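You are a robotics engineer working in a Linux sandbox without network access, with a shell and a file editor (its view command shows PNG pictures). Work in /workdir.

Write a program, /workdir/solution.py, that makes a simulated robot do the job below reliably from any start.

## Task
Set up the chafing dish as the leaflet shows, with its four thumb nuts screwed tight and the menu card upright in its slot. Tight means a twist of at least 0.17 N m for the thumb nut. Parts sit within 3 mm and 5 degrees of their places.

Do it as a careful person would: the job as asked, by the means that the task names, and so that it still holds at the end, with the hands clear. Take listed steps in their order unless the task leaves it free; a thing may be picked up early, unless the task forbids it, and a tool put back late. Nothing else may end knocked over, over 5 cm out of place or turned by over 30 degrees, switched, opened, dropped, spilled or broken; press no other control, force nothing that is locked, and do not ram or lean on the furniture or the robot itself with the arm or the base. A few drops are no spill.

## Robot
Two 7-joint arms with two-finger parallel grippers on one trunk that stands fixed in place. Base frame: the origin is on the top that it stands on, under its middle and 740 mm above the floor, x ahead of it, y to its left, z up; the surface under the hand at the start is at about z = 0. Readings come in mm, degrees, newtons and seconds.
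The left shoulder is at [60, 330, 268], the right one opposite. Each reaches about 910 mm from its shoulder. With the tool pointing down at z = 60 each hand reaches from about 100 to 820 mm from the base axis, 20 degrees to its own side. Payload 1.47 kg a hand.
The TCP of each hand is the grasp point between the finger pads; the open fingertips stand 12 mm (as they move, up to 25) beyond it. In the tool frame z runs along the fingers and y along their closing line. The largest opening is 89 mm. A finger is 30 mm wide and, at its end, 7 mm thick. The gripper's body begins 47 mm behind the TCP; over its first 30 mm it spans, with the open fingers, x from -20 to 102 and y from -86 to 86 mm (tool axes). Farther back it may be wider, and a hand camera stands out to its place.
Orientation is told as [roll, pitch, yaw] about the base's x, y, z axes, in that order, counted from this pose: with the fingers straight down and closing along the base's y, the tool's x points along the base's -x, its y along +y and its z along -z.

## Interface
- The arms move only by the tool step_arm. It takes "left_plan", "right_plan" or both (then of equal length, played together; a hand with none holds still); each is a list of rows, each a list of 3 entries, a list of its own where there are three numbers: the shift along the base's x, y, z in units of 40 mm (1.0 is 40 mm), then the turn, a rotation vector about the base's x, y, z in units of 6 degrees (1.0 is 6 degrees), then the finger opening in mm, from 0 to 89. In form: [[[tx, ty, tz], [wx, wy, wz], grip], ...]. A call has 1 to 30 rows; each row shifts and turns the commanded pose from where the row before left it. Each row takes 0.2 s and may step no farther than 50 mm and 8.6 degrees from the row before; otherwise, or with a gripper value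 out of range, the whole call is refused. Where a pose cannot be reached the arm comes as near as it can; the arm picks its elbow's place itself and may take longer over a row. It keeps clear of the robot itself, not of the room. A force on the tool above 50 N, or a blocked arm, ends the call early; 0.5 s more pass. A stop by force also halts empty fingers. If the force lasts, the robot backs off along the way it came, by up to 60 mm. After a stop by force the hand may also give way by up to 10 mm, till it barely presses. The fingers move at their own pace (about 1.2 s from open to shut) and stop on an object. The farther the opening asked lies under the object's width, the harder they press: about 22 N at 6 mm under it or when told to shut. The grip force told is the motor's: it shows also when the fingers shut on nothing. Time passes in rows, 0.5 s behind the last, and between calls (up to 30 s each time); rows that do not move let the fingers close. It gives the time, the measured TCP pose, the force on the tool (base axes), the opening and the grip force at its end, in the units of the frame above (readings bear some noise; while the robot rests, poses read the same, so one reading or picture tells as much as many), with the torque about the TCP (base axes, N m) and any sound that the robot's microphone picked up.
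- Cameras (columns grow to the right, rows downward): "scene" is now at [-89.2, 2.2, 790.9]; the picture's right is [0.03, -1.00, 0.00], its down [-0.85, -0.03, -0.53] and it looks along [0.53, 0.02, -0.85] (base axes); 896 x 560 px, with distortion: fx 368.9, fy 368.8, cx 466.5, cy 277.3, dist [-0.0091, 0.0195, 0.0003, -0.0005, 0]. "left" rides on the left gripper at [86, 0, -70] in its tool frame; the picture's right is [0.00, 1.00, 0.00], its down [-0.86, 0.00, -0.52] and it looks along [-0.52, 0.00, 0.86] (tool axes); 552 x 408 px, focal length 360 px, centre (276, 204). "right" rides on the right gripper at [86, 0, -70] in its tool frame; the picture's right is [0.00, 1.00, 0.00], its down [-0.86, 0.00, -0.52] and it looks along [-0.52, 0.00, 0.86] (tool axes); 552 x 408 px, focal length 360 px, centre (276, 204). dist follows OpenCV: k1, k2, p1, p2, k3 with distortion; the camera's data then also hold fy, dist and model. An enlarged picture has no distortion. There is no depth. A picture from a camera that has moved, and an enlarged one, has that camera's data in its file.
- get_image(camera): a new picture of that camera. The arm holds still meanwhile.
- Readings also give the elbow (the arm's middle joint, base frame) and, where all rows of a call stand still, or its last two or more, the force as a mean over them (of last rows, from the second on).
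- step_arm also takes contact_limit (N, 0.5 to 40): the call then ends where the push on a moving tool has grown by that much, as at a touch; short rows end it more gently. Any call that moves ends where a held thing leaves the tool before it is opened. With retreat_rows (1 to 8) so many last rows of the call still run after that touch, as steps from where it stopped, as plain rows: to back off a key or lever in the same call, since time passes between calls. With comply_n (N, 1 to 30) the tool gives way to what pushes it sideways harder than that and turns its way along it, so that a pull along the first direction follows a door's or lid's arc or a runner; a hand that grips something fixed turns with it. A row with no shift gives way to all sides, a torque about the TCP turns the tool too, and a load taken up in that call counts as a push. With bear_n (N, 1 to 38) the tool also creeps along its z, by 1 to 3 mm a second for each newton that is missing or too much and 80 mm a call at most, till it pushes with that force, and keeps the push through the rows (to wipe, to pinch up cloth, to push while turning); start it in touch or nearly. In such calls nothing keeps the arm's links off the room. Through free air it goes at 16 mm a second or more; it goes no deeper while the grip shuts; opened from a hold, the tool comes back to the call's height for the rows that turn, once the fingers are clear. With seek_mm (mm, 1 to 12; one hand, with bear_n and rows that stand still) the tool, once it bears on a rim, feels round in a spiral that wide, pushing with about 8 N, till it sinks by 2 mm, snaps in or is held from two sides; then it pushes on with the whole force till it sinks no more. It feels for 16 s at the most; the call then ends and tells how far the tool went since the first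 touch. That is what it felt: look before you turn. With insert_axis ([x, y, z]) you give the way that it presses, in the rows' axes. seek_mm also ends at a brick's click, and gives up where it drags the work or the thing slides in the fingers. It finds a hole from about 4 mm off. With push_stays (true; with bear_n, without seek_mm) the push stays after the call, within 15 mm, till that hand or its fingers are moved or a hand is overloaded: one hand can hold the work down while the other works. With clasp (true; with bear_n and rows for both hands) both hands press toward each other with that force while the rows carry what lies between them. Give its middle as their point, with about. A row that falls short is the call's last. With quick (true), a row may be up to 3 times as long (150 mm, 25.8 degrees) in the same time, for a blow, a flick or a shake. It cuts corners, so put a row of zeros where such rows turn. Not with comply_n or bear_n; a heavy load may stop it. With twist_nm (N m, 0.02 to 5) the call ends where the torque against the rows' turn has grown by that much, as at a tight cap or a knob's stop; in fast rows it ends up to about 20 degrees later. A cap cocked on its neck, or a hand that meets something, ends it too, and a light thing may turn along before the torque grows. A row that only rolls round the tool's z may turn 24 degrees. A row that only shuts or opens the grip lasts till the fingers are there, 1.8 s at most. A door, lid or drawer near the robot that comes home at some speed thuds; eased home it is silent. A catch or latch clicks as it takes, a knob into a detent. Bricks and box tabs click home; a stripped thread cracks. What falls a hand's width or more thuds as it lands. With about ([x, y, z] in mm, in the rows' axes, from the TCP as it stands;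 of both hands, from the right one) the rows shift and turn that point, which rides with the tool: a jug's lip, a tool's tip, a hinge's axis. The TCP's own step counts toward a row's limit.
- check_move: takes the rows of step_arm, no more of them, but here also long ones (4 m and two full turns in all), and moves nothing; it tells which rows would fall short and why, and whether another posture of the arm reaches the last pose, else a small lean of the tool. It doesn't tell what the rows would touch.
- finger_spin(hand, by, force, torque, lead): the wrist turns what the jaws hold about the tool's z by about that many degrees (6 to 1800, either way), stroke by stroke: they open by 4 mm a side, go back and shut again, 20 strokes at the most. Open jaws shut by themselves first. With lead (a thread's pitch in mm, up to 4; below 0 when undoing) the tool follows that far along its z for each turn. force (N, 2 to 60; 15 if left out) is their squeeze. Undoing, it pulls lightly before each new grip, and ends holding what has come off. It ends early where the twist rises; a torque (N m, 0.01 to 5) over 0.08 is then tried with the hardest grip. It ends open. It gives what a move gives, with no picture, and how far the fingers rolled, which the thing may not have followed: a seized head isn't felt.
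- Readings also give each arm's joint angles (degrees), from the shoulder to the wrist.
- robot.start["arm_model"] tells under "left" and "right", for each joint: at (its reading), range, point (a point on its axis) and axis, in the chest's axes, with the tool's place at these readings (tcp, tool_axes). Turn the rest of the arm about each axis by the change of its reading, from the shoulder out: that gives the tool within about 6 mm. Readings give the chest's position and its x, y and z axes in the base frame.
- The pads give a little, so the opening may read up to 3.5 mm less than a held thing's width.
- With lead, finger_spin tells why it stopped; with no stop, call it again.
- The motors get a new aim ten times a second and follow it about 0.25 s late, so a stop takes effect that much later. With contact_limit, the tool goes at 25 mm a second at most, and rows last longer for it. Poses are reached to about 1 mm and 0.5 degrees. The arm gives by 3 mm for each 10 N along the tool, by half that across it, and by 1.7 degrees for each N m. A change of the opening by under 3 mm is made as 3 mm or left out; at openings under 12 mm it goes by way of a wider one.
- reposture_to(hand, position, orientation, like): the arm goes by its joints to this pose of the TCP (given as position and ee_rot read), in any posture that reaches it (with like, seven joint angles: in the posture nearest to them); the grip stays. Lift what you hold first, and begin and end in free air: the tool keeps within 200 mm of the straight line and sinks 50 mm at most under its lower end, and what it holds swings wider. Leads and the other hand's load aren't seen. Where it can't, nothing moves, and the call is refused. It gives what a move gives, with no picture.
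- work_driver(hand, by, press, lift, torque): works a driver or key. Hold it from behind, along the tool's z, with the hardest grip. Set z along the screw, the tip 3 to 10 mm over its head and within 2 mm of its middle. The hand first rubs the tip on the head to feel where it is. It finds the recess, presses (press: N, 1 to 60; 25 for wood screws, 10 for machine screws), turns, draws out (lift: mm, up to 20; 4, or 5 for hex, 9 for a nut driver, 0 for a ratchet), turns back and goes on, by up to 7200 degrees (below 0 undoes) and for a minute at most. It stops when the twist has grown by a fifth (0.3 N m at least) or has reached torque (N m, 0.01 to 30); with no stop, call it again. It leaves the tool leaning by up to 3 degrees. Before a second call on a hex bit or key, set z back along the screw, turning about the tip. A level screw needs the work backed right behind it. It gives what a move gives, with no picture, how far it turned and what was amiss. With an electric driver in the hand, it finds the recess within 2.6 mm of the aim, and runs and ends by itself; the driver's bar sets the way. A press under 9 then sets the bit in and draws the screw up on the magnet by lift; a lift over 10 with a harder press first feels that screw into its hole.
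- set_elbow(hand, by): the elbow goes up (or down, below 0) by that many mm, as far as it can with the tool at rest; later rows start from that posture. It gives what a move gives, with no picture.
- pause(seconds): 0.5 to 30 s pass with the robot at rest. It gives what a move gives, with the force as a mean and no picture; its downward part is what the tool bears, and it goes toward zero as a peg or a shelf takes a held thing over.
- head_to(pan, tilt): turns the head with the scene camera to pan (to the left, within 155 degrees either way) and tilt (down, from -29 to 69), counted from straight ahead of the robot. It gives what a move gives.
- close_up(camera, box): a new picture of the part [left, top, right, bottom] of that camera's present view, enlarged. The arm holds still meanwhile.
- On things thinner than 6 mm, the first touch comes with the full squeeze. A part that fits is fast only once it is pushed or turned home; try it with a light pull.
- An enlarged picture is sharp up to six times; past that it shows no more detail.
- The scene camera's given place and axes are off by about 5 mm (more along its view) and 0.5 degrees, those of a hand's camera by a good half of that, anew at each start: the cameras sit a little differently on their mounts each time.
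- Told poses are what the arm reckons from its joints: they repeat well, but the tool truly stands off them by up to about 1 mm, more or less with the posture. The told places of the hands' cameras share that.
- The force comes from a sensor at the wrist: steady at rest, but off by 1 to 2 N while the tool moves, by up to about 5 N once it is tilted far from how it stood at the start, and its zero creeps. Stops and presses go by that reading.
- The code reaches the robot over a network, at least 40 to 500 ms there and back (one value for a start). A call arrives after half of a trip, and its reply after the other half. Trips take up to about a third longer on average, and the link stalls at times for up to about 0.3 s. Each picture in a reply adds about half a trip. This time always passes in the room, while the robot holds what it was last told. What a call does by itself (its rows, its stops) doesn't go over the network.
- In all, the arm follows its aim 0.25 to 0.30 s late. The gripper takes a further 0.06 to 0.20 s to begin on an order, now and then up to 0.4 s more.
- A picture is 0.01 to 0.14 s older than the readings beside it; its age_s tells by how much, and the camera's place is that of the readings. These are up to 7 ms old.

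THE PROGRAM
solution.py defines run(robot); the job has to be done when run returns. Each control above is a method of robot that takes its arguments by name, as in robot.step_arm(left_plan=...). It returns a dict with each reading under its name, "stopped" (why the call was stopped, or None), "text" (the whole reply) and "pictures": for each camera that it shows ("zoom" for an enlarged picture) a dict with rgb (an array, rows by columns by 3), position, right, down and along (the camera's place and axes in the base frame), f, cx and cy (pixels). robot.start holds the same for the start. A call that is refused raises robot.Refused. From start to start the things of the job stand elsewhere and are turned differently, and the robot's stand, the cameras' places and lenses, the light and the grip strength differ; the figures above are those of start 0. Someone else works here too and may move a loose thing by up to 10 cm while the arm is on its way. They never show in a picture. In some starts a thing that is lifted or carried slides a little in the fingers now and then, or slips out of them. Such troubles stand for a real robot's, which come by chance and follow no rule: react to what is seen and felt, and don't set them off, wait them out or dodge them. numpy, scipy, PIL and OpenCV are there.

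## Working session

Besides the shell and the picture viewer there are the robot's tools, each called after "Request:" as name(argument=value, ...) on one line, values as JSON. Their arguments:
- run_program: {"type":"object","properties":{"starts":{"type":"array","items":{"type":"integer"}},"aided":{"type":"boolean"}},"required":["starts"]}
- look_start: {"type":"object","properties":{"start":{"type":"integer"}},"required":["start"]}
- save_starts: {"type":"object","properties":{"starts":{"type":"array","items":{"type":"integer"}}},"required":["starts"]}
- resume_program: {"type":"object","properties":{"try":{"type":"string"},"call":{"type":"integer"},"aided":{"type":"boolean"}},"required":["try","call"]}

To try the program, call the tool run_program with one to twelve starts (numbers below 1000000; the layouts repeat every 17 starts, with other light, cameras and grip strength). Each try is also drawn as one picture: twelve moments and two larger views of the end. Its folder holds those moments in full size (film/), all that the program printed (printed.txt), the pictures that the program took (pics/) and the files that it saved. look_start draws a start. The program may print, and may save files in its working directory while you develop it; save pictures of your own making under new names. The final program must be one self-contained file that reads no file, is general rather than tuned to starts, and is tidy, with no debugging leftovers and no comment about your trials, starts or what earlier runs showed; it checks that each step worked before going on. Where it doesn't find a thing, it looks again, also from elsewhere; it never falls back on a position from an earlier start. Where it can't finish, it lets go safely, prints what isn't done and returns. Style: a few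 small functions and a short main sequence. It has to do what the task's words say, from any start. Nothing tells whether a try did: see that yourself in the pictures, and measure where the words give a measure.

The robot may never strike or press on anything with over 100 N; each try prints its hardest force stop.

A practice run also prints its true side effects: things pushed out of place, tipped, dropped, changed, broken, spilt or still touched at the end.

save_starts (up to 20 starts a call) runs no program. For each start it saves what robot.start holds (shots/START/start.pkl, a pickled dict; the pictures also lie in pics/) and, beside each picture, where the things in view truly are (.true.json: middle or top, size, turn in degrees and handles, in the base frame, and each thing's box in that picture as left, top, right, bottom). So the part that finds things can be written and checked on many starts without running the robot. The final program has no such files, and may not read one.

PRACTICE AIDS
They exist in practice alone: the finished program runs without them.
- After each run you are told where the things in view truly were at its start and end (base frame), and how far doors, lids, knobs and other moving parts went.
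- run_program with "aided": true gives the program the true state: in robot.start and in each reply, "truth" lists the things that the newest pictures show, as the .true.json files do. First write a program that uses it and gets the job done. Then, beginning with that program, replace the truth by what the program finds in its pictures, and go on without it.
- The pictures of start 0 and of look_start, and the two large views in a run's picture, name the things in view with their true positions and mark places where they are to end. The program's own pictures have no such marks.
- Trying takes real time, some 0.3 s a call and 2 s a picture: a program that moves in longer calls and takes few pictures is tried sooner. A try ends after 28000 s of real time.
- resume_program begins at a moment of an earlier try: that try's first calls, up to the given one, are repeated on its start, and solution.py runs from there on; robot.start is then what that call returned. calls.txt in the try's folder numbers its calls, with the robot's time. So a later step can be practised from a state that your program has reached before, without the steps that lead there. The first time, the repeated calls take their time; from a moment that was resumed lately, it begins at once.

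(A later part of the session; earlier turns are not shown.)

```bash
cd /workdir && cat dev.py && cat ev.sh ll.sh
```

```text
"""dev harness: logging proxy, overlays, state pickles"""
import sys,time,pickle,os,traceback,importlib
import numpy as np, cv2
import prog as P
np.set_printoptions(precision=2,suppress=True,linewidth=200)
LOG=None; N=[0]; TRUTH={}
def log(*a):
    global LOG
    if LOG is None: LOG=open('log.txt','w')
    print(*a,file=LOG,flush=True)
def fmt(T):
    e=P.Rotation.from_matrix(T[:3,:3]).as_euler('xyz',degrees=True)
    return '(%.1f %.1f %.1f|%.1f %.1f %.1f)'%(*T[:3,3],*e)
class Proxy:
    def __init__(s,robot): s.r=robot; s.start=robot.start; s.Refused=robot.Refused; s.t0=time.time(); s.keep(robot.start)
    def keep(s,r):
        for t in r.get('truth') or []:
            if isinstance(t,dict): TRUTH.setdefault('last',[]).append(t)
    def __getattr__(s,name):
        def f(**k):
            N[0]+=1; d={}
            for a,v in k.items():
                if a.endswith('_plan'):
                    v2=np.array([r[0]+r[1] for r in v]).sum(0)*[40,40,40,6,6,6]; d[a[0]]=f'{len(v)}x{v2.round(1)} g{v[-1][2]:.0f}'
                elif a in('like','orientation','position','box'): d[a[:3]]=np.round(v).astype(int).tolist()
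                else: d[a]=v
            head=f'#{N[0]} {name} '+' '.join(f'{a}={v}' for a,v in d.items())
            try: r=getattr(s.r,name)(**k)
            except s.r.Refused as e: log(head,'REFUSED',e); raise
            h=k.get('hand') or ('left' if 'left_plan' in k else 'right' if 'right_plan' in k else None)
            TRUTH['last']=[]; s.keep(r)
            if h:
                extra=[l for l in r['text'].split('\n') if not any(l.startswith(p) for p in('time','left_','right_','chest','head pan','truth'))]
                if 'leant' in r['text']: log('== LEANT',r['text'].split('leant')[1].split('\n')[0])
                log(head,f"\n     t{r.get('time')}/{time.time()-s.t0:.0f}",r.get(h+'_position'),r.get(h+'_ee_rot'),'F',r.get(h+'_force'),'M',r.get(h+'_wrist_torque'),'gap',r.get(h+'_finger_gap'),r.get(h+'_finger_force'),*extra)
            else: log(head)
            return r
        return f
def draw(im,pic,parts,col,solids=()):
    for u,v in pic.edges(parts,solids)[1]:
        if abs(u)<5000 and abs(v)<5000: cv2.circle(im,(int((u-.5)*16),int((v-.5)*16)),14,col,-1,cv2.LINE_AA,4)
_init=P.Picture.__init__
def init(s,data,*a,**k):
    _init(s,data,*a,**k); s.im=data['rgb'][:,:,::-1].copy(); s.n=N[0]; s.args=({k:v for k,v in data.items()},a); s.truth=TRUTH.get('last') or []
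P.Picture.__init__=init
_refit=P.refit; SAVE=[True]
_fit=P.fit; LAST=[None]
def fit(*a,**k):
    LAST[0]=_fit(*a,**k); LAST.append(LAST[0]); return LAST[0]
P.fit=fit
def near(part,truth):
    c=P.apply(P.inv(part.pose),part.corners); c=P.apply(part.pose,(c.min(0)+c.max(0))/2)
    t=[a for a in truth if a.get('name','').endswith(part.kind.name)]
    if not t: return ''
    a=min(t,key=lambda a:P.norm(c-a['centre'])); per=part.kind.period or 1
    return f"err{(c-a['centre']).round(1)} yaw{(P.heading(part.pose[:3,0])-a['yaw']+per/2)%per-per/2:.1f} tilt{a['tilt']}"
def refit(cell,parts,pictures,*a,**k):
    before=[p.moved(P.EYE) for p in parts]; t=time.time()
    if SAVE[0]:
        os.makedirs('o',exist_ok=True)
        if SAVE[0]=='all': pickle.dump(dict(parts=pack(before),others=pack([p for p in cell.parts if p not in parts]),pics=[p.args for p in pictures],a=a,k=k),open(f'o/{N[0]:04d}_{parts[0].kind.name.split()[-1]}.pkl','wb'))
    del LAST[1:]; r=_refit(cell,parts,pictures,*a,**k); f=max(LAST[1:],key=P.QUALITY)
    after=[p.moved(f.move) for p in before]
    log('   fit',parts[0].kind.name,len(parts),'OK' if r else 'FAIL',f'q{f.quality:.2f} n{f.count}',fmt(after[0].pose),'d',after[0].pose[:3,3]-before[0].pose[:3,3],P.turn_between(P.EYE,f.move),near(after[0],pictures[-1].truth),f'{time.time()-t:.1f}s',*(['mount',fmt(f.mount)] if 'mount_spread' in k else []))
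    if SAVE[0]:
        for pic in pictures:
            draw(pic.im,pic,after,(0,0,255) if r else (255,0,255),cell.solids(but=parts)); cv2.imwrite(f'o/{pic.n:04d}.jpg',pic.im)
    return r
P.refit=refit
KINDS={k.name:k for k in vars(P).values() if isinstance(k,P.Kind)}
def pack(parts): return [dict(vars(p),kind=p.kind.name,base=parts.index(p.base) if p.base in parts else None) for p in parts]
def unpack(ps):
    out=[P.Part(KINDS[p['kind']],p['pose']) for p in ps]
    for q,p in zip(out,ps):
        vars(q).update({k:v for k,v in p.items() if k not in('kind','base','seated')})
        if p.get('base') is not None: q.base=out[p['base']]
    return out
def save(cell,name):
    os.makedirs('s',exist_ok=True)
    d=dict(parts=pack(cell.parts),mount=cell.mount,head=cell.head,state={k:v for k,v in cell.state.items() if k not in('pictures','truth')},n=N[0],
      arms=[(a.mount,a.opening,cell.parts.index(a.load) if a.load else None,a.carried,a.width) for a in cell.arms],extra={k:v for k,v in vars(cell).items() if k not in('robot','state','parts','arms','mount','head')})
    pickle.dump(d,open(f's/{name}.pkl','wb')); log('== SAVED',name,'at call',N[0])
class Fake:
    Refused=Exception
def load(robot,path):
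    d=pickle.load(open(path if path[0]=='/' else '/workdir/runs/'+path,'rb'))
    if robot is None: robot=Fake(); robot.start=d['state']
    cell=P.Cell.__new__(P.Cell); cell.robot=robot; cell.state={**d['state'],**robot.start}; cell.parts=unpack(d['parts']); cell.mount,cell.head=d['mount'],d['head']
    vars(cell).update(d.get('extra',{}))
    cell.arms=[P.Arm(cell,n) for n in P.SIDES]; N[0]=d['n']
    for a,(m,o,l,c,*w) in zip(cell.arms,d['arms']): a.width=(w or [0])[0]; a.mount,a.opening,a.load,a.carried=m,o,None if l is None else cell.parts[l],c
    return cell
def guard(fn):
    def run(robot):
        try: fn(Proxy(robot))
        except Exception as e:
            log(traceback.format_exc()); print('EXC',repr(e))
    return run
def resume(robot):
    """loads the saved state whose time is that of robot.start"""
    import glob
    k=os.getcwd().split('_start')[-1].split('_')[0]
    best=None
    for f in sorted(glob.glob(f'/workdir/runs/*_start{k}/s/*.pkl'),reverse=True):
        st=pickle.load(open(f,'rb'))['state']
        e=sum(abs(np.array(st[h+'_joint angles'])-robot.start[h+'_joint angles']).sum() for h in P.SIDES)+abs(st['time']-robot.start['time'])*.2
        if best is None or e<best[0]: best=e,f
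    log('resume',best); return load(robot,best[1])

_plan=P.plan_move
def plan_move(cell,parts,goal,*a,**k):
    t=time.time(); plan=_plan(cell,parts,goal,*a,**k)
    if plan: log('== PLAN',plan.part.kind.name,plan.arm.name,round(plan.cost),fmt(plan.hold.grasp@P.DOWN),plan.joints.round(),round(time.time()-t,1))
    else: log('== NO PLAN',parts[0].kind.name,fmt(goal),round(time.time()-t,1))
    return plan
P.plan_move=plan_move
_detect=P.detect
def detect(cell,group,picture,area,*a,**k):
    t=time.time(); r=_detect(cell,group,picture,area,*a,**k)
    log('   detect',group[0].kind.name,np.round(area),[fmt(T) for T in r[:4]],f'{time.time()-t:.1f}s')
    if SAVE[0]:
        os.makedirs('o',exist_ok=True)
        for T in r: draw(picture.im,picture,[p.moved(T) for p in group],(0,255,0))
        cv2.imwrite(f'o/{picture.n:04d}.jpg',picture.im)
        if SAVE[0]=='all': pickle.dump(dict(parts=pack(group),others=pack(cell.parts),pics=[picture.args],a=(area,*a),k=k),open(f'o/{picture.n:04d}_detect.pkl','wb'))
    return r
P.detect=detect

def _print(*a): log('== PRINT',*a)
SKIP=[]; DROP={}; RNG=[None]
def short(kind): return kind.name.split()[-1]
def job(cell,until=None):
    RNG[0]=np.random.default_rng(int(abs(sum(cell.state['left_joint angles']))*1000+time.time())%99999); skipped=[]; last=None
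    while True:
        seat=next((s for s in P.open_seats(cell) if short(s.kind) not in SKIP and not any(k is s.kind and P.distance(T,s.pose)<9 for k,T in skipped)),None)
        if not seat or seat.kind is until: break
        if seat.kind is not last: P.clear_hands(cell); save(cell,short(seat.kind)); last=seat.kind
        try: P.fill(cell,seat); log('== DONE',seat.kind.name,'call',N[0],'t',cell.state['time'])
        except P.Trouble as e:
            log('== FAILED',e); print('FAILED',e); save(cell,'failed')
            if not DROP or short(seat.kind) not in('can','nut','lid','card'): break
            P.clear_hands(cell); skipped.append((seat.kind,seat.pose))
            bad=[p for p in cell.of(seat.kind) if p.lost] or P.loose_parts(cell,seat.kind)[:1]
            for p in bad:
                p.lost=False; p.kind=P.Kind('junk',p.kind.size,0,p.kind.edges,p.kind.solids,p.kind.hulls); KINDS['junk']=p.kind
    P.clear_hands(cell)
def full(until=None):
    @guard
    def run(robot):
        P.print=_print; SAVE[0]='all'; cell=P.Cell(robot); P.get_ready(cell); save(cell,"ready"); P.set_tray(cell); job(cell,until)
    return run
def resumed(until=None):
    @guard
    def run(robot):
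        P.print=_print; SAVE[0]='all'; job(resume(robot),until)
    return run

_carry=P.carry; DROPPED=[]
def carry(arm,goal,rise):
    """lets go of the load somewhere on its way, to practise recovery"""
    part=arm.load
    if part not in DROPPED and P.distance(part.pose,goal)>120:
        DROPPED.append(part)
        if RNG[0].random()<DROP.get(short(part.kind),0):
            path=[arm.joints]+arm.route(P.way_over(arm,goal,rise)[1])
            dense=np.vstack([np.linspace(a,b,int(abs(a-b)[:6].max()/1.5)+2) for a,b in zip(path,path[1:])]); i=RNG[0].integers(len(dense))
            if i>2: arm.travel(dense[i])
            d=(P.link_frames(arm.side,dense[min(i+5,len(dense)-1)])[7]-arm.tool)[:3,3]/4/40
            arm.cell.call('step_arm',**{arm.name+'_plan':[[d.tolist(),[0,0,0],min(89,arm.width+14)]]*4})
            arm.cell.call('step_arm',**{arm.name+'_plan':[[[0,0,0],[0,0,0],0]]}); part.pose=arm.tool@arm.carried
            log('== INJECT',part.kind.name,fmt(part.pose)); raise P.Trouble('injected drop')
    return _carry(arm,goal,rise)
P.carry=carry
def truths(kind,pics):
    return sorted({(tuple(a['centre']),a['yaw'],a['tilt']) for p in pics for a in p.truth if a.get('name','').endswith(kind.name)})
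_any=P.search_anyhow; PICS=[None]
def search_anyhow(kind,pictures,point,*a):
    PICS[0]=pictures; return _any(kind,pictures,point,*a)
P.search_anyhow=search_anyhow
_make=P.make_out
def make_out(cell,part,point):
    t=time.time(); r=_make(cell,part,point); pics=PICS[0]; seen=r and P.Part(part.kind,r[1])
    log('== MAKE',part.kind.name,point.round(),len(pics)-1,*([f'q{r[0]:.2f}',seen.middle.round(1),f'lean{P.lean(r[1]):.0f}'] if r else ['NONE']),'truth',min(truths(part.kind,pics),key=lambda a:P.norm(a[0]-(seen.middle if r else point)),default=None),f'{time.time()-t:.0f}s')
    pickle.dump(dict(parts=pack([part]),others=pack([p for p in cell.parts if p is not part]),pics=[p.args for p in pics],a=(point,),truth=truths(part.kind,pics)),open(f'o/{pics[0].n:04d}_make.pkl','wb'))
    for pic in pics:
        if r: draw(pic.im,pic,[seen],(0,0,255),cell.solids(but=[part]))
        cv2.imwrite(f'o/{pic.n:04d}.jpg',pic.im)
    return r
P.make_out=make_out
_places=P.changed_places
def changed_places(cell,part,picture):
    r=_places(cell,part,picture); log('== PLACES',part.kind.name,'lost' if part.lost else 'doubted',part.middle.round(),[p.round().astype(int).tolist() for p in r],'truth',[t for t in truths(part.kind,[picture]) if not any(P.norm(p.middle-t[0])<9 for p in cell.of(part.kind) if p is not part)])
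    im=picture.im.copy(); im[P.differences(cell.before,picture),2]=255; os.makedirs('o',exist_ok=True); cv2.imwrite(f'o/{picture.n:04d}.jpg',im)
    pickle.dump(dict(parts=pack([part]),others=pack([p for p in cell.parts if p is not part]),pics=[cell.before.args,picture.args]),open(f'o/{picture.n:04d}_diff.pkl','wb'))
    return r
P.changed_places=changed_places

_check=P.check_load
def check_load(arm):
    before=arm.load.moved(P.EYE); pics=[]; look=arm.look; head=arm.cell.look
    def spy(*a): pics.append(look(*a)); return pics[-1]
    def spy2(*a): pics.append(head(*a)); return pics[-1]
    arm.look=spy; arm.cell.look=spy2; ok=False
    try: _check(arm); ok=True
    finally:
        del arm.look, arm.cell.look
        if len(pics)>1:
            part=arm.load; solids=arm.cell.solids(but=[part]); fs=[_fit([part],[pic],np.full(6,.01),solids=solids,reach=1) for pic in pics]
            log('   load',part.kind.name,'OK' if ok else 'FAIL',*[f'q{f.quality:.2f} n{f.count}' for f in fs],fmt(part.pose),'d',(part.pose[:3,3]-before.pose[:3,3]).round(1),P.turn_between(before.pose,part.pose).round(1),near(part,pics[0].truth+pics[1].truth),f'vs{P.lean(part.pose):.0f}')
            for pic in pics: draw(pic.im,pic,[part],(0,0,255) if ok else (255,0,255),solids); cv2.imwrite(f'o/{pic.n:04d}.jpg',pic.im)
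            pickle.dump(dict(parts=pack([before]),others=pack([p for p in arm.cell.parts if p is not part]),pics=[pic.args for pic in pics],a=([1.5,.3,5,2,6,2],),k=dict(axes=P.finger_axes(arm),reach=8),truth=truths(part.kind,pics)),open(f'o/{pics[0].n:04d}_load.pkl','wb'))
P.check_load=check_load
# ev.sh GLOB [pattern]: the events of runs
for d in /workdir/runs/$1; do echo "-- $(basename $d)"; awk '/^#/{n=substr($1,2)} /^==/{sub(/^== /,""); print n, $0} /^Traceback/{t=1} t{print}' $d/log.txt | grep -Ev "${X:-SAVED}" | grep -E "${2:-.}" | sed -e 's/Trying again: //' -e 's/  */ /g' -e 's/\.0\b//g' -e 's/, / /g'| cut -c1-${W:-200}; done
# ll.sh RUN FROM TO : compact log of calls FROM..TO
awk -v a=$2 -v b=$3 '/^#/{n=substr($1,2)+0} n>=a&&n<=b' /workdir/runs/$1/log.txt | sed -e 's/ *\(left\|right\) joints allow[^]]*\]//' -e 's/; the commanded pose is now the measured one//' -e 's/stopped in row \([0-9]*\) ([a-z]* hand):/STOP\1/' -e 's/the force on the tool changed by as much as was asked/touch/' -e 's/step_arm //' -e 's/reposture_to hand=/rep /' -e 's/pos=.*lik=//' -e 's/close_up camera=/pic /' -e 's/ box=.*//' -e 's/, / /g' -e 's/ M \[[^]]*\]//' -e 's/\/[0-9]* \[/ [/' -e 's/ [0-9.]*s$//' -e 's/  */ /g' | awk '/^#/{if(l)print l; l=$0; next} /^ t[0-9]/{l=l" ->"$0; next} {if(l)print l; l=""; print}END{if(l)print l}' | cut -c1-${W:-260}
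```

```bash
cd /workdir && cat src/a_geometry.py src/b_parts.py
```

```text
"""Sets up the chafing dish in the leaflet's order.

Parts are found by fitting their edges in the pictures, carried along paths that are checked against
a model of the table, set down by touch and then looked at again. Units: mm, degrees, newtons.
"""
from contextlib import suppress
from dataclasses import dataclass, field
from itertools import product
from operator import attrgetter

import cv2
import numpy as np
from scipy.ndimage import gaussian_filter1d
from scipy.spatial.transform import Rotation


class Trouble(Exception):
    """A step didn't work out."""


# ---------------------------------------------------------------- poses

EYE = np.eye(4)
DOWN = np.diag([-1.0, 1, -1, 1])
CORNERS = list(product((-1, 1), (-1, 1)))
inv, norm = np.linalg.inv, np.linalg.norm


def pose(x=0, y=0, z=0, yaw=0, pitch=0, roll=0):
    T = np.eye(4)
    T[:3, :3] = Rotation.from_euler("xyz", [roll, pitch, yaw], degrees=True).as_matrix()
    T[:3, 3] = x, y, z
    return T


def from_axes(x, y, z, origin):
    T = np.eye(4)
    T[:3] = np.transpose([x, y, z, origin])
    return T


def from_twist(twist):
    return from_axes(*cv2.Rodrigues(np.radians(twist[3:]))[0].T, twist[:3])


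def apply(T, points):
    return np.asarray(points) @ T[:3, :3].T + T[:3, 3]


def shifted(T, x=0, y=0, z=0):
    T = T.copy()
    T[:3, 3] += x, y, z
    return T


def turn_between(A, B):
    """The rotation vector, in base axes, that turns pose A into pose B."""
    return np.degrees(cv2.Rodrigues(B[:3, :3] @ A[:3, :3].T)[0].ravel())


def distance(A, B):
    return norm(A[:3, 3] - B[:3, 3])


def heading(vector):
    return np.degrees(np.arctan2(vector[1], vector[0]))


def lean(T):
    return np.degrees(np.arccos(np.clip(T[2, 2], -1, 1)))


# ---------------------------------------------------------------- the kit

GREY, YELLOW = 0, 1


def edge_rows(points, tangents, sign, channel):
    """Edge samples; sign tells whether the inside is higher (1) or lower (-1) in the channel, or either (0)."""
    tangents = tangents / norm(tangents, axis=1)[:, None]
    return np.c_[points, tangents, np.full(len(points), sign), np.full(len(points), channel)]


def outline(corners, count, sign, channel=GREY):
    """Samples spread evenly round a polygon that runs anticlockwise as the camera sees it."""
    sides = np.roll(corners, -1, 0) - corners
    lengths = norm(sides, axis=1)
    along = (np.arange(count) + 0.5) / count * lengths.sum()
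    i = np.searchsorted(lengths.cumsum(), along)
    part = 1 - (lengths.cumsum()[i] - along) / lengths[i]
    return edge_rows(corners[i] + part[:, None] * sides[i], sides[i], sign, channel)


def oblong(width, depth, z, x=0, y=0):
    return np.array([[x + a * width / 2, y + b * depth / 2, z] for a, b in ((-1, -1), (1, -1), (1, 1), (-1, 1))])


def circle(radius, z, x=0, y=0):
    a = np.radians(np.arange(0, 360, 10))
    return np.c_[x + radius * np.cos(a), y + radius * np.sin(a), np.full(len(a), z)]


def rounded(width, depth, z, radius):
    ring = circle(radius, z)
    return ring + np.sign(ring.round(6)) * [width / 2 - radius, depth / 2 - radius, 0]


def block(width, depth, foot, top, x=0, y=0, frame=EYE):
    return frame @ pose(x, y, (foot + top) / 2), np.array([width, depth, top - foot]) / 2


def disc(radius, foot, top, x=0):
    return [block(1.9 * radius, 1.1 * radius, foot, top, frame=pose(x, yaw=yaw)) for yaw in (0, 60, 120)]


def walls(width, depth, thick, foot, top, x=0, y=0):
    return ([block(thick, depth, foot, top, x + s * (width - thick) / 2, y) for s in (-1, 1)]
            + [block(width, thick, foot, top, x, y + s * (depth - thick) / 2) for s in (-1, 1)])


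@dataclass(eq=False)
class Hold:
    """A way to take a part: the tool's pose in the part's frame, and the width between the pads."""
    grasp: np.ndarray
    width: float
    cost: float


@dataclass(eq=False)
class Kind:
    name: str
    size: float
    period: int                                     # it looks the same after this turn; 0 if round
    edges: list
    solids: list
    hulls: list = field(default_factory=list)       # convex bodies seen by their silhouettes
    holds: list = field(default_factory=list)
    topples: int = 40                               # the most that it may lean after a fall
    tint: float = -1                                # the least yellowness of its middle

    @property
    def box(self):
        """The middle and the half sizes of a box round it."""
        corners = Part(self, EYE).corners
        return (corners.min(0) + corners.max(0)) / 2, np.ptp(corners, axis=0) / 2

    @property
    def span(self):
        return 2 * norm(self.box[1])


@dataclass(eq=False)
class Part:
    kind: Kind
    pose: np.ndarray
    base: "Part" = None                             # the part that it sits in or on
    lost: bool = False

    @property
    def root(self):
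        return self.base.root if self.base else self

    @property
    def solids(self):
        return [(self.pose @ frame, half) for frame, half in self.kind.solids]

    @property
    def corners(self):
        return np.vstack([apply(frame, list(product(*zip(-half, half)))) for frame, half in self.solids])

    @property
    def middle(self):
        return apply(self.pose, self.kind.box[0])

    def moved(self, move):
        return Part(self.kind, move @ self.pose)


def turns_of(kind):
    """The turns about its upright axis after which a part looks the same."""
    return range(0, 360, kind.period or 15)


def fingertip(gap):
    """How far the fingertips stand beyond the TCP at this opening."""
    return np.sqrt(55 ** 2 - (gap / 2 - 9) ** 2) - 30


def pad_reach(tilt):
    """How far a tilted pad reaches under its middle."""
    return 15 * (abs(np.cos(np.radians(tilt))) + abs(np.sin(np.radians(tilt))))


def hold_at(pads, width, cost):
    return Hold(pads @ DOWN @ pose(z=15 - fingertip(width)), width, cost)


def from_above(x, y, low, yaw, width, cost=0):
    """Holds at several tilts, in which the fingers reach down to the level `low`."""
    return [hold_at(pose(x, y, low + pad_reach(tilt), yaw, tilt), width, cost + 0.8 * abs(tilt))
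            for tilt in range(-48, 49, 12)]


def all_round(low, width, step=15, cost=0):
    return [hold for yaw in range(0, 360, step) for hold in from_above(0, 0, low, yaw, width, cost)]


def both_ways(x, y, low, yaw, width, cost=0):
    return [hold for s in (-1, 1) for flip in (0, 180) for hold in from_above(s * x, s * y, low, yaw + flip, width, cost)]


def slanted(levels, tilt, width):
    """Holds that keep the fingers off the table when the part lies on its +x side."""
    return [hold_at(pose(min(0, width / 2 - 1 - pad_reach(tilt)), 0, z, 0, tilt + more) @ pose(yaw=flip), width,
                    45 + 4 * i + abs(more) / 2)
            for i, z in enumerate(levels) for more in (0, -8, 8) for flip in (0, 180)]


SOCKETS = [(137 * a, 60 * b) for a, b in CORNERS]
BOARD = pose(roll=60) @ pose(y=151.5)

TRAY = Kind(
    "burner tray", 310, 360,
    edges=[outline(oblong(310, 202, 12, y=-11), 144, 1), outline(oblong(80, 12.8, 24, y=-102), 10, 1, YELLOW)]
    + [outline(oblong(16.6, 16.6, 34, x, y), 8, -1) for x, y in SOCKETS]
    + [outline(circle(30.5, 24, x), 12, -1) for x in (-55, 55)],
    solids=[block(310, 202, 0, 12, y=-11)] + walls(80, 12.8, 4, 12, 24, y=-102)
    + [wall for x, y in SOCKETS for wall in walls(24.6, 24.6, 4, 12, 34, x, y)])
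CAN = Kind(
    "fuel can", 58, 0,
    edges=[outline(circle(27.75, 39.8), 36, 0), outline(circle(29.4, 4.5), 32, -1, YELLOW),
           outline(circle(29.4, 35), 32, 1, YELLOW)],
    solids=disc(29, 0, 40),
    holds=all_round(17, 58) + slanted([4], -135, 58) + slanted([21], -90, 58), topples=180)
LEG = Kind(
    "leg", 60, 90,
    edges=[outline(oblong(15.7, 15.7, 100), 20, 0)],
    hulls=[(np.r_[oblong(15.8, 15.8, 0), oblong(15.8, 15.8, 100)], 40, 0, GREY),
           (np.r_[circle(3.1, 104), circle(3.1, 120.2), circle(2.1, 121.2)], 12, 0, GREY)],
    solids=[block(16, 16, 0, 100), block(6, 6, 100, 121)],
    holds=all_round(64, 16, 90) + all_round(79, 16, 90, 6) + slanted([80, 95, 62], -45, 16)
    + slanted([50, 25, 75], -90, 16), topples=120)
FRAME = Kind(
    "pan frame", 306, 180,
    edges=[outline(oblong(306, 178, 12), 160, 1), outline(oblong(223, 153, 12), 120, -1)]
    + [outline(circle(3.9, 12, x, y), 8, -1) for x, y in SOCKETS],
    solids=[block(41.5, 178, 0, 12, x=s * 132.25) for s in (-1, 1)]
    + [block(223, 12.5, 0, 12, y=s * 82.75) for s in (-1, 1)],
    holds=[hold for (low, cost), off in product(((-8, 0), (0.7, 15)), (0, -22, 22, -44, 44))
           for hold in both_ways(132.25, off, low, 90, 41.5, cost + abs(off) / 2)
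           + both_ways(off, 82.75, low, 0, 12.5, cost + abs(off) / 2 + 60)])
NUT = Kind(
    "thumb nut", 25, 0,
    edges=[],
    hulls=[(np.r_[circle(12.3, 0), circle(12.3, 13), circle(10, 16.8), circle(3, 20)], 32, 1, YELLOW)],
    solids=disc(12.5, 0, 19),
    holds=all_round(2.5, 24.5) + slanted([18], -45, 24.5) + slanted([-2.5], -135, 24.5)
    + slanted([7], -90, 24.5), topples=180, tint=0.33)
PAN = Kind(
    "water pan", 236, 180,
    edges=[outline(oblong(236, 166, 46), 140, 1), outline(oblong(215, 145, 46), 100, 0)],
    solids=walls(220, 150, 3, 0, 43) + walls(236, 166, 11, 43, 46) + [block(220, 150, 0, 3)]
    + [block(4, 50, 46, 70, x=s * 116) for s in (-1, 1)],
    holds=both_ways(116, 0, 48, 90, 4))
DISH = Kind(
    "food dish", 138, 180,
    edges=[outline(rounded(95, 131, 63.5, 7), 56, -1)],
    hulls=[(np.r_[rounded(99, 135, 4, 9), rounded(101.5, 137.5, 63.5, 10)], 72, 1, GREY)],
    solids=walls(102, 138, 3.5, 0, 64) + [block(102, 138, 0, 3)],
    holds=both_ways(49, 0, 46, 90, 4) + both_ways(0, 67, 46, 0, 4, 30)
    + [hold for a, b in CORNERS for hold in from_above(49 * a, 43 * b, 46, 90 * b, 4, 8)])
LID = Kind(
    "dish lid", 138, 180,
    edges=[outline(oblong(100, 138, 10.5), 72, 1)],
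    hulls=[(np.r_[circle(12, 20), circle(12, 30)], 20, -1, GREY)],
    solids=[block(100, 138, 8, 11), block(90, 126, 0, 8)] + disc(12, 11, 31),
    holds=all_round(14, 24))
CARD = Kind(
    "menu card", 70, 180,
    edges=[outline(oblong(69, 4, 55), 24, 1)],
    hulls=[(np.r_[oblong(70, 4, 0), oblong(70, 4, 55)], 48, 1, GREY)],
    solids=[block(70, 4, 0, 55)],
    holds=all_round(43, 4, 180) + all_round(46, 4, 180, 10) + all_round(49, 4, 180, 30))
RACK = Kind(
    "rack", 320, 360,
    edges=[outline(oblong(320, 36, 5, x=-10), 64, 1, YELLOW)],
    hulls=[(np.r_[oblong(190, 36, 0, x=-75), oblong(190, 36, 25, x=-75)], 40, 1, YELLOW)],
    solids=[block(320, 36, 0, 5, x=-10), block(190, 36, 5, 25, x=-75), block(86, 18, 5, 17, x=95)])
EASEL = Kind(
    "leaflet", 426, 360,
    edges=[outline(apply(BOARD, oblong(426, 303, 0)), 72, 1), outline(oblong(426, 193, 3, y=96.5), 48, 1)],
    solids=[block(426, 303, -3, 0, frame=BOARD), block(426, 193, 0, 3, y=96.5)])

IN_RACK = [Part(CARD, pose(95, 0, 5))] + [Part(LEG, pose(-50 * i, 0, 5)) for i in range(4)]
KIT = {TRAY: 1, EASEL: 1, RACK: 1, FRAME: 1, PAN: 1, DISH: 2, LID: 2, CAN: 2, NUT: 4}
```

```bash
cd /workdir && cat src/d_reach.py src/e_robot.py
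```

```text
# ---------------------------------------------------------------- the arms' shape and reach

SIDES = {"left": -1, "right": 1}
CAMERA = from_axes([0, 1, 0], [-0.8563, 0, -0.5165], [-0.5165, 0, 0.8563], [86, 0, -70])
LINKS = np.array([[0, 0, 0], [0, 0, 293], [52.5, 0, 0], [-77.5, 0, 342.5], [0, 0, 0], [-76, 0, 97], [0, 0, 150]])
LIMITS = np.array([[-150, -100, -150, 38, -150, 8, -166], [150, 110, 150, 170, 150, 170, 166]])
TOOL = 7
ARM_BALLS = np.array(                               # link, place in the link's frame, radius
    [[1, 0, y, z, radius] for y, radius in ((0, 60), (38, 64), (72, 68)) for z in (0, 35, 70, 100)]
    + [[1, 0, 0, z, 55] for z in range(140, 300, 40)]
    + [[3, 0, y, 0, 62] for y in (-40, 40)]
    + [[3, -77.5, 0, z, 58] for z in range(20, 340, 50)]
    + [[5, 0, y, 0, 55] for y in (-35, 35)]
    + [[5, -76, 0, z, 55] for z in (0, 45, 90)])
FURNITURE = [block(3000, 3000, -50, 0), block(70, 60, 0, 900, x=-10), block(90, 50, 230, 310, x=15)]
FURNITURE += [block(120, 120, 0, 155, 60, 330 * side) for side in (-1, 1)]


def link_frames(side, joints):
    """The frame of each joint, then that of the tool."""
    T, frames = shifted(EYE, 60, -330 * side, 268), []
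    for i, angle in enumerate(np.radians(joints)):
        c, s, turn = np.cos(angle), np.sin(angle), np.eye(4)
        turn[:3, :3] = [[c, 0, s], [0, 1, 0], [-s, 0, c]] if i % 2 else [[c, -s * side, 0], [s * side, c, 0], [0, 0, 1]]
        frames.append(T @ turn)
        T = shifted(frames[-1], *frames[-1][:3, :3] @ LINKS[i])
    return np.array(frames + [T @ np.diag([-1.0, -1, 1, 1])])


def solve_joints(side, T, swivel, guess=None):
    """The joint angles for tool pose T with the third joint at `swivel`; None if out of reach."""
    wrist = apply(T, [0, 0, -247]) - [60, -330 * side, 268]
    if norm(wrist) > 725:
        return None
    roll = side * (180 - (heading(-T[:3, 0]) - heading(wrist)) % 360)
    joints = np.array([side * heading(wrist) - 0.8 * swivel, 10, swivel, 100, 0, 70, roll] if guess is None else guess)
    free = [0, 1, 3, 4, 5, 6]
    for _ in range(30):
        frames = link_frames(side, joints)
        miss = np.r_[T[:3, 3] - frames[TOOL, :3, 3], 200 * np.radians(turn_between(frames[TOOL], T))]
        if abs(miss).max() < 0.05:
            if guess is None:
                joints[6] = (joints[6] + 180) % 360 - 180
            return joints if ((joints > LIMITS[0]) & (joints < LIMITS[1])).all() else None
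        axes = np.array([frames[i, :3, 1] if i % 2 else side * frames[i, :3, 2] for i in free])
        J = np.vstack([np.cross(axes, frames[TOOL, :3, 3] - frames[free, :3, 3]).T, 200 * axes.T])
        step = np.degrees(np.linalg.solve(J.T @ J + 4 * np.eye(6), J.T @ miss))
        joints[free] += step * min(1, 25 / abs(step).max())
    return None


def raised(joints, angle):
    """The posture with the whole arm swung up about the shoulder."""
    return joints + angle * np.array([0, -1, 0, 0, 0, 1, 0])


def backed(T, height):
    """Tool pose T drawn back by `height`, as straight up as the fingers can go along what they straddle."""
    up = np.array([0, 0, 1.0]) - T[2, 1] * T[:3, 1]
    return shifted(T, *up * height / norm(up))


def finger_solids(T, gap):
    tip, half = fingertip(gap), gap / 2
    return [block(width, thick, foot, top, y=s * (half + aside), frame=T) for s in (-1, 1)
            for width, thick, aside, foot, top in ((31, 8, 4, tip - 12, tip + 1), (33, 15, 7.5, -40, tip - 9),
                                                   (40, 50, 27, -60, tip - 36))]


def hand_balls(gap):
    tip, half = fingertip(gap), gap / 2
    finger = ([[x, half + 3.5, tip - z, 3.5] for x in (-11.5, -6, 0, 6, 11.5) for z in (3.5, 9)]
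              + [[x, half + 6.5, tip - z, 6.5] for x in (-8.5, 0, 8.5) for z in (16, 24, 32)]
              + [[x, half + 18, tip - 44, 11] for x in (-6, 6)]
              + [[0, 37 + 0.74 * half, -43, 17], [0, 28, -72, 25], [0, 15, -105, 37], [0, 12, -145, 42]])
    balls = np.vstack([finger, np.multiply(finger, [1, -1, 1, 1]), [[84, 0, -78, 25], [50, 0, -100, 22]]])
    return np.c_[np.full(len(balls), TOOL), balls]


def points_in(solids):
    return np.vstack([apply(frame, list(product(*[np.linspace(-h, h, int(h // 14) + 2) for h in half])))
                      for frame, half in solids])


def load_balls(kind, carried):
    """Points all over a part that rides with the tool."""
    return np.array([[TOOL, *point, 0] for point in points_in(Part(kind, carried).solids)])


def placed_balls(side, joints, balls):
    frames = link_frames(side, joints)
    frames[:TOOL, :, 1] *= side
    frames = frames[balls[:, 0].astype(int)]
    return np.einsum("nij,nj->ni", frames[:, :3, :3], balls[:, 1:4]) + frames[:, :3, 3], balls[:, 4]


class Room:
    """Boxes to keep clear of."""

    def __init__(self, solids):
        self.frames, self.half = np.array([s[0] for s in solids]), np.array([s[1] for s in solids])

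    def clearance(self, centres, radii=0):
        local = (centres[None] - self.frames[:, None, :3, 3]) @ self.frames[:, :3, :3]
        outside = np.maximum(abs(local) - self.half[:, None], 0)
        return (np.sqrt(np.einsum("ijk,ijk->ij", outside, outside).min(0)) - radii).min()


# ---------------------------------------------------------------- the robot

SWIVELS = (0, -20, 20, -40, 40, -60, 60)
STRIDE = np.array([60, 90, 70, 90, 50, 70, 110])     # the most that each joint turns in one move
PARKED = np.array([26, -16, -45, 105, -11, 85, 0.0])


@dataclass
class Access:
    """A way to a tool pose: the posture in which the arm arrives over it."""
    cost: float
    joints: np.ndarray


class Arm:
    def __init__(self, cell, name):
        self.cell, self.name, self.side = cell, name, SIDES[name]
        self.mount, self.opening, self.width = EYE, 89, 0
        self.load, self.carried = None, EYE             # the part in the hand, and its pose in the tool's frame

    def read(self, what):
        return np.array(self.cell.state[f"{self.name}_{what}"], float)

    @property
    def tool(self):
        return pose(*self.read("position"), *self.read("ee_rot")[::-1]) @ DOWN

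    @property
    def joints(self):
        return self.read("joint angles")

    @property
    def grips(self):
        return abs(self.read("finger_gap") - self.width) < 2.5

    @property
    def solids(self):
        balls = placed_balls(self.side, self.joints, np.vstack([ARM_BALLS, hand_balls(self.opening)[-8:]]))
        return [(shifted(EYE, *centre), np.full(3, 0.8 * radius)) for centre, radius in zip(*balls)]

    @property
    def fingers(self):
        return finger_solids(self.tool, self.read("finger_gap"))

    def room(self, but=()):
        others = [solid for arm in self.cell.arms if arm is not self for solid in arm.solids]
        return Room(FURNITURE + others + self.cell.solids(but=(self.load, *but)))

    def order(self, control, **arguments):
        reply = self.cell.call(control, **{name: value for name, value in arguments.items() if value is not None})
        if self.load:
            self.load.pose = self.tool @ self.carried
            if not self.grips:
                raise Trouble(f"the {self.load.kind.name} has slipped")
        return reply

    def slide(self, T, gap=None, pace=20, pivot=None, **options):
        """Takes the tool to pose T, the TCP or `pivot` going straight; tells why it was stopped, if it was."""
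        self.opening = self.opening if gap is None else float(np.clip(gap, 0, 89))
        shift, turn = T[:3, 3] - self.tool[:3, 3], turn_between(self.tool, T)
        count = int(np.clip(np.ceil(max(norm(shift) / pace, norm(turn) / 3)), 1, 30))
        if pivot is not None:
            shift, options["about"] = apply(T @ inv(self.tool), pivot) - pivot, (pivot - self.tool[:3, 3]).tolist()
        rows = [[(shift / 40 / count).tolist(), (turn / 6 / count).tolist(), self.opening]] * count
        return self.order("step_arm", **{f"{self.name}_plan": rows}, **options)["stopped"]

    def stay(self, count=1, gap=None, **options):
        """Rows that stand still, to work the fingers or to press."""
        self.opening = self.opening if gap is None else float(np.clip(gap, 0, 89))
        return self.order("step_arm", **{f"{self.name}_plan": [[[0, 0, 0], [0, 0, 0], self.opening]] * count}, **options)

    def access(self, T, gap, rise, room):
        """The best posture for coming down to tool pose T from `rise` above it; None if there is none."""
        balls, ways = np.vstack([ARM_BALLS, hand_balls(gap)]), []
        hand = balls[len(ARM_BALLS):]
        if min(room.clearance(apply(backed(T, h), hand[:, 1:4]), hand[:, 4]) for h in (0, rise / 4, rise / 2)) < 0.3:
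            return None
        for swivel in SWIVELS:
            low = solve_joints(self.side, T, swivel)
            high = None if low is None else solve_joints(self.side, backed(T, rise), swivel, low)
            if high is not None:
                free = min(room.clearance(*placed_balls(self.side, joints, ARM_BALLS)) for joints in (low, high))
                strain = max(0, 65 - min(low[3], high[3])) + max(0, abs(low[6]) - 120) / 3 + max(0, 30 - low[5])
                if free > -6:
                    ways.append(Access(abs(swivel) / 4 + strain / 2 + max(0, 40 - free) / 2 + 5 * max(0, 8 - free), high))
                if free > 40:
                    break
        return min(ways, key=lambda way: way.cost, default=None)

    def route(self, goal):
        """Postures to go through from here to `goal`, with the hand and its load well clear of things."""
        room, start = self.room(), self.joints
        moving = np.vstack([hand_balls(self.opening)] + ([load_balls(self.load.kind, self.carried)] if self.load else []))
        for margin, *lifts in sorted(product((25, 12, 3, -8), *[(0, 3, 7, 12, 22, 40)] * 2), key=lambda c: (-c[0], sum(c))):
            balls = np.vstack([ARM_BALLS + [0, 0, 0, 0, min(margin, 0)], moving + [0, 0, 0, 0, max(margin, 1)]])
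            path = [start, raised(start, lifts[0]), raised(goal, lifts[1]), goal]
            steps = [q for a, b in zip(path, path[1:]) for q in np.linspace(a, b, int(abs(a - b)[:6].max() / 2.5
                     + abs(a - b)[6] / 8) + 1, endpoint=False)[1:]]
            if all(room.clearance(*placed_balls(self.side, joints, balls)) > 0 for joints in steps[::3] + steps):
                return [q for a, b in zip(path, path[1:]) if abs(a - b).max() > 0.3
                        for q in np.linspace(a, b, int((abs(a - b) / STRIDE).max()) + 2)[1:]]
        raise Trouble(f"the {self.name} arm has no free path")

    def travel(self, goal):
        for joints in self.route(goal):
            T = link_frames(self.side, joints)[TOOL]
            angles = Rotation.from_matrix((T @ DOWN)[:3, :3]).as_euler("xyz", degrees=True)
            stopped = self.order("reposture_to", hand=self.name, position=T[:3, 3].tolist(),
                                 orientation=angles.tolist(), like=joints.tolist())["stopped"]
            if stopped:
                raise Trouble(f"the {self.name} arm was stopped: {stopped}")

    @property
    def parked(self):
        return distance(self.tool, link_frames(self.side, PARKED)[TOOL]) < 10

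    def park(self):
        if not self.parked:
            self.travel(PARKED)

    def look(self, points=None):
        """A picture from this hand, enlarged on the points if any are given."""
        box = zoom_box(self.tool @ CAMERA, 360, np.array([276, 204]), np.array([552, 408]), points)
        data = self.order("close_up", camera=self.name, box=box)["pictures"]["zoom"]
        return Picture(data, self.mount, self.fingers)

    def viewpoint(self, point, span, yaws=range(0, 360, 30)):
        """A posture that has the camera look down at the point from `span` away; None if there is none."""
        room, ways = self.room(), []
        for slant, yaw in product((15, 30, 0, 45), yaws):
            eye = pose(*point, yaw, 31.1 - slant) @ DOWN @ CAMERA
            eye[:3, 3] = point - span * eye[:3, 2]
            way = self.access(eye @ inv(CAMERA), 89, 0, room)
            if way and room.clearance(*placed_balls(self.side, way.joints, hand_balls(89))) > 25:
                ways.append((way.cost + abs(slant - 15) / 2 + abs(way.joints - self.joints).max() / 20, way.joints))
        return min(ways, key=lambda way: way[0])[1] if ways else None


def zoom_box(eye, f, centre, size, points):
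    """The part of a camera's view that holds the points."""
    if points is None:
        return [0, 0, *size.tolist()]
    local = apply(inv(eye), points)
    pixels = (local[:, :2] / np.maximum(local[:, 2:], 1) * f + centre).clip(0, size)
    half = size / 2 * np.clip(((np.ptp(pixels, axis=0) + 16) / size).max(), 0.25, 1)
    middle = ((pixels.min(0) + pixels.max(0)) / 2).clip(half, size - half)
    return [*(middle - half).tolist(), *(middle + half).tolist()]


class Cell:
    """The robot, and what it knows of the things on the table."""

    def __init__(self, robot):
        self.robot, self.state, self.parts = robot, dict(robot.start), []
        self.arms = [Arm(self, name) for name in SIDES]
        self.mount, self.head = EYE, robot.start["pictures"]["scene"]
        self.before = None                              # the last picture of the table with nothing amiss
        self.spots = []                                 # the loose parts as they stood at first

    def call(self, control, **arguments):
        try:
            reply = getattr(self.robot, control)(**arguments)
        except self.robot.Refused as refusal:
            raise Trouble(f"{control} was refused: {refusal}") from None
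        self.state.update(reply)
        return reply

    @property
    def tray(self):
        return self.of(TRAY)[0]

    def of(self, kind):
        return [part for part in self.parts if part.kind is kind]

    def group(self, part):
        """The parts that move as one with this part, the lowest first."""
        return [part.root] + [other for other in self.parts if other.base and other.root is part.root]

    def solids(self, but=()):
        return [solid for part in self.parts if part not in but for solid in part.solids]

    def look(self, points):
        """A picture from the head, enlarged on the points."""
        head = self.head
        box = zoom_box(from_axes(head["right"], head["down"], head["along"], head["position"]), head["f"],
                       np.array([head["cx"], head["cy"]]), np.array(head["rgb"].shape[1::-1]), points)
        data = self.call("close_up", camera="scene", box=box)["pictures"]["zoom"]
        return Picture(data, self.mount, [solid for arm in self.arms for solid in arm.solids + arm.fingers])
```

```bash
cd /workdir && cat src/f_finding.py
```

```text
# ---------------------------------------------------------------- finding things

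WORK_AREA = (30, 1050, -600, 680)
SURE = {CAN: 0.5, NUT: 0.35, RACK: 0.4, LEG: 0.45, CARD: 0.45, EASEL: 0.55}


def missing(part):
    """Notes that the part has to be looked for, and gives the trouble to raise."""
    part.lost = True
    return Trouble(f"the {part.kind.name} is not where it should be")


def is_sure(kind, found, share=1.0):
    return found.quality > max(0.35, share * SURE.get(kind, 0.6)) and found.count >= 12


def around(point, reach):
    return point[0] - reach, point[0] + reach, point[1] - reach, point[1] + reach


def within(area, point):
    return area[0] < point[0] < area[1] and area[2] < point[1] < area[3]


def area_corners(area, z=0):
    return np.array(list(product(area[:2], area[2:], [z])), float)


def covers(part, point):
    corners, local = apply(inv(part.pose), part.corners), apply(inv(part.pose), point)
    return ((corners.min(0) < local) & (local < corners.max(0)))[:2].all()


def levelled(T, z=0):
    return pose(*T[:2, 3], z, heading(T[:3, 0]))


def move_all(parts, move):
    for part in parts:
        part.pose = move @ part.pose


def detect(cell, group, picture, area, count=1, but=()):
    """Poses on the table, clear of known things, at which the picture shows such a group of parts; the surest first."""
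    kind, solids, found = group[0].kind, cell.solids(but), []
    known = [part for part in cell.parts if part not in but]
    fits = [(fit([part.moved(T) for part in group], [picture], ROUGH, solids=solids, reach=10), T)
            for T in search(group, picture, area, 6 * count + 10)]
    for result, T in sorted(fits, key=lambda pair: -pair[0].quality):
        new = group[0].moved(levelled(result.move @ T))
        if is_sure(kind, result) and result.count > 0.1 * kind.size and picture.tint(new) > kind.tint and not any(
                covers(part, new.pose[:3, 3]) or covers(new, part.pose[:3, 3]) for part in known + found):
            found.append(new)
    return [part.pose for part in found]


def refit(cell, parts, pictures, spread=ON_TABLE, axes=None, reach=6):
    """Fits the parts as one body, and takes their new poses if the pictures bear them out."""
    solids = cell.solids(but=parts)
    best = fit(parts, pictures, spread, axes, solids, 2.5)
    ring = [(pose(x, y), 4) for x, y, _ in circle(reach / 2.5, 0)[::6]] if reach > 6 else []
    for start, span in [(EYE, reach)] + ring:
        if best.quality < 0.75:
            found = fit([part.moved(start) for part in parts], pictures, spread, axes, solids, span)
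            found.move = found.move @ start
            best = max(best, found, key=QUALITY)
    if not is_sure(parts[0].kind, best, 0.75):
        return None
    move_all(parts, best.move)
    return best


def lacking(cell, kinds=KIT):
    """Those of the kinds of which not all parts are known."""
    return [kind for kind in kinds if len(cell.of(kind)) < KIT.get(kind, 0)]


def survey(cell, picture, look, area):
    """Adds the parts of the kit that are not yet known; a nut only once a closer look bears it out."""
    for kind in lacking(cell):
        contents = IN_RACK * (kind is RACK)
        for T in detect(cell, [Part(kind, EYE)] + contents, picture, area, KIT[kind]):
            new = Part(kind, T)
            if kind in lacking(cell) and (kind is not NUT or refit(cell, [new], [look(new.corners)], reach=4)):
                cell.parts += [new] + [Part(part.kind, T @ part.pose, new) for part in contents]


def overview(cell):
    for arm in cell.arms:
        arm.park()
    return cell.look(area_corners((120, 950, -520, 560)))


def complete(cell, kinds):
    """Sees that all parts of these kinds are known, looking from the head and then, if need be, from the hands."""
    if lacking(cell, kinds):
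        survey(cell, overview(cell), cell.look, WORK_AREA)
    for arm in cell.arms:
        for y, x in product((100, 300, 500), (300, 500, 700)):
            point = np.array([x, -arm.side * y, 0])
            if lacking(cell, kinds) and (joints := arm.viewpoint(point, 450)) is not None:
                arm.travel(joints)
                survey(cell, arm.look(), arm.look, around(point, 200))
        arm.park()
    for kind in lacking(cell, kinds):
        raise Trouble(f"a {kind.name} can't be found")


def hand_views(cell, point, span):
    """Pictures of the point from up to three sides, by the hands' cameras."""
    pictures, sides = [], [0, 120, 240]
    for arm in sorted(cell.arms, key=lambda arm: norm(arm.tool[:2, 3] - point[:2])):
        for first in sides * (len(pictures) < 2):
            joints = arm.viewpoint(point, span, range(first, first + 90, 30))
            if joints is not None:
                arm.travel(joints)
                pictures.append(arm.look())
        arm.park()
    return pictures


def relocate(cell, root, pictures):
    """Looks for a part, and all that is on it, that may have been moved along the table; tells whether it was found."""
    group = cell.group(root)
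    upright = [part.moved(inv(root.pose)) for part in group]
    for picture in pictures:
        for T in detect(cell, upright, picture, around(root.pose[:3, 3], 130), but=group):
            turn = min(turns_of(root.kind), key=lambda yaw: norm(turn_between(T @ pose(yaw=yaw), root.pose)))
            move_all(group, T @ pose(yaw=turn) @ inv(root.pose))
            root.lost = False
            return True
    return False


def could_lie(cell, part, known):
    """Whether the part would rest on something at its pose, and not be inside one of the known things."""
    room = Room(FURNITURE[:1] + cell.solids(but=[known]))
    return (room.clearance(np.array([frame[:3, 3] for frame, _ in part.solids] + [part.middle])) > 0
            and room.clearance(points_in(part.solids)) < 8
            and all(norm(other.middle - part.middle) > 10 for other in cell.of(part.kind) if other is not known))


def make_out(cell, part, point):
    """How a part that the head sees near the point lies, and how surely; None if it is not there."""
    kind, solids, found = part.kind, cell.solids(but=[part]), []
    head = cell.look(point + oblong(1.6 * kind.span + 60, 1.6 * kind.span + 60, 0))
    pictures = hand_views(cell, point, 210 + 0.6 * kind.span)
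    for T in search_anyhow(kind, [head] + pictures, point) if pictures else ():
        result = fit([Part(kind, T)], pictures, ANY_WAY, solids=solids, reach=4 + kind.span / 40)
        seen = Part(kind, result.move @ T)
        if is_sure(kind, result, 0.95) and could_lie(cell, seen, part) and pictures[0].tint(seen) > kind.tint:
            found.append((result.quality + 0.08 * (lean(seen.pose) < 6), seen.pose))
    return max(found, key=lambda pair: pair[0], default=None)


def changed_places(cell, part, picture):
    """The points, nearest to the part's last place first, at which the head sees something new of about its size."""
    patches = cv2.morphologyEx(differences(cell.before, picture).astype("u1"), cv2.MORPH_CLOSE, np.ones((13, 13)))
    points, eye = [], picture.pose[:3, 3]
    for left, top, width, height, area in cv2.connectedComponentsWithStats(patches)[2][1:]:
        line = picture.sightline(np.array([left + width / 2, top + height / 2]), np.arange(10, 180, 5))
        shown = ~blocked(line, eye, picture.fingers + cell.solids(but=[part]))
        large = area > 30 and np.hypot(width, height) > 0.25 * part.kind.span * picture.scale(line[0])
        if large and shown.any() and within(WORK_AREA, line[shown][0]):
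            points.append(line[shown][0])
    return sorted(points, key=lambda point: norm(point[:2] - part.middle[:2]))


def at_rest(kind, T):
    """A seen pose made exact: level if it stands on the table, with its x down if it is slim and has toppled."""
    if lean(T) < 4 and abs(T[2, 3]) < 4:
        return levelled(T)
    if lean(T) > 30 and kind.topples > 90:
        return pose(*T[:3, 3], heading(T[:3, 2]), lean(T))
    return T


def find(cell, part, picture):
    """Finds a part that has fallen or been moved, with the help of the head's picture; tells whether it was found."""
    found = []
    if part.kind.holds:
        points = changed_places(cell, part, picture)[:4]
        for point in points + [part.middle] if part.lost and not part.base else [part.middle] + points:
            found += filter(None, [make_out(cell, part, point)])
            if any(quality > 0.6 for quality, _ in found):
                break
    if found:
        carried = [other for other in cell.parts if other is part or other.base is part]
        move_all(carried, at_rest(part.kind, max(found, key=lambda pair: pair[0])[1]) @ inv(part.pose))
        part.base, part.lost = None, False
        return True
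    point = np.r_[part.pose[:2, 3], 0]
    return not part.base and (relocate(cell, part, [cell.look(area_corners(around(point, 130 + part.kind.size / 3)))])
                              or relocate(cell, part, hand_views(cell, point, 380)))


def looks_moved(cell, part, picture, changed):
    """Whether the picture has changed where the part was in plain view, and a closer look doesn't show it there."""
    pixels = picture.edges([part], cell.solids(but=[part]))[1]
    plain = len(pixels) > (0.7 * len(picture.edges([part])[1]) if part.base else 12)
    pixels = pixels[picture.inside(pixels)].astype(int)
    if not plain or len(pixels) < 12 or changed[pixels[:, 1], pixels[:, 0]].mean() < 0.25:
        return False
    if part.base:
        return not is_sure(part.kind, fit([part], [cell.look(part.corners)], NEAR, solids=cell.solids(but=[part])), 0.75)
    return not refit(cell, cell.group(part), [cell.look(part.corners)], reach=12)


def review(cell):
    """Sees from the head whether things still are where they were, and finds those that aren't."""
    picture, mishap = overview(cell), any(part.lost for part in cell.parts)
    changed = differences(cell.before, picture)
    for part in sorted(cell.parts, key=lambda part: (not part.lost, part.base is not None, -part.kind.size)):
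        if part.lost or (mishap or part.root is not cell.tray) and looks_moved(cell, part, picture, changed):
            if not find(cell, part, picture) and part.lost:
                if part.kind is not NUT:
                    raise Trouble(f"the {part.kind.name} can't be found")
                cell.parts.remove(part)
    cell.before = picture


def calibrate(arm):
    """Finds how the hand's camera truly sits, from views of the tray from all sides; tells whether that went well."""
    cell, tray, pictures = arm.cell, arm.cell.tray, []
    for first, x, span in ((0, 0, 330), (90, 90, 200), (180, 0, 330), (270, -90, 200)):
        joints = arm.viewpoint(apply(tray.pose, [x, -11, 12]), span, range(first, first + 90, 30))
        if joints is not None:
            arm.travel(joints)
            pictures.append(arm.look())
            if not refit(cell, [tray], pictures[-1:], ROUGH, reach=15):
                return False
            tray.pose = levelled(tray.pose)
    found = fit([tray], pictures, [5, 5, 0.1, 0.02, 0.02, 2], None, cell.solids([tray]), 8, [3, 3, 3, 0.4, 0.4, 0.4])
    if found.quality > 0.65:
        arm.mount, tray.pose = found.mount, levelled(found.move @ tray.pose)
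    return arm.mount is not EYE


def get_ready(cell):
    """Finds all the parts and calibrates the cameras on the tray."""
    for arm in cell.arms:
        arm.slide(shifted(arm.tool, z=430 - arm.tool[2, 3]), pace=35)
    cell.call("head_to", pan=0, tilt=52)
    cell.head = cell.call("get_image", camera="scene")["pictures"]["scene"]
    complete(cell, [TRAY])
    for arm in cell.arms:
        for _ in range(3):
            done = calibrate(arm)
            arm.park()
            if done:
                break
            find(cell, cell.tray, None)
    cell.before = overview(cell)
    cell.mount = fit([cell.tray], [cell.before], FIXED, reach=15, mount_spread=[5, 5, 7, 0.5, 0.5, 0.5]).mount
    cell.parts = [part for part in cell.parts if part.root.kind is RACK or part.kind in (TRAY, EASEL)]
    for root in cell.of(RACK) + cell.of(EASEL):
        refit(cell, cell.group(root), [cell.before], reach=12)
    complete(cell, [kind for kind in KIT if kind not in (EASEL, NUT)])
    cell.spots = [part.moved(EYE) for part in cell.parts if part.kind.holds and not part.base]
```

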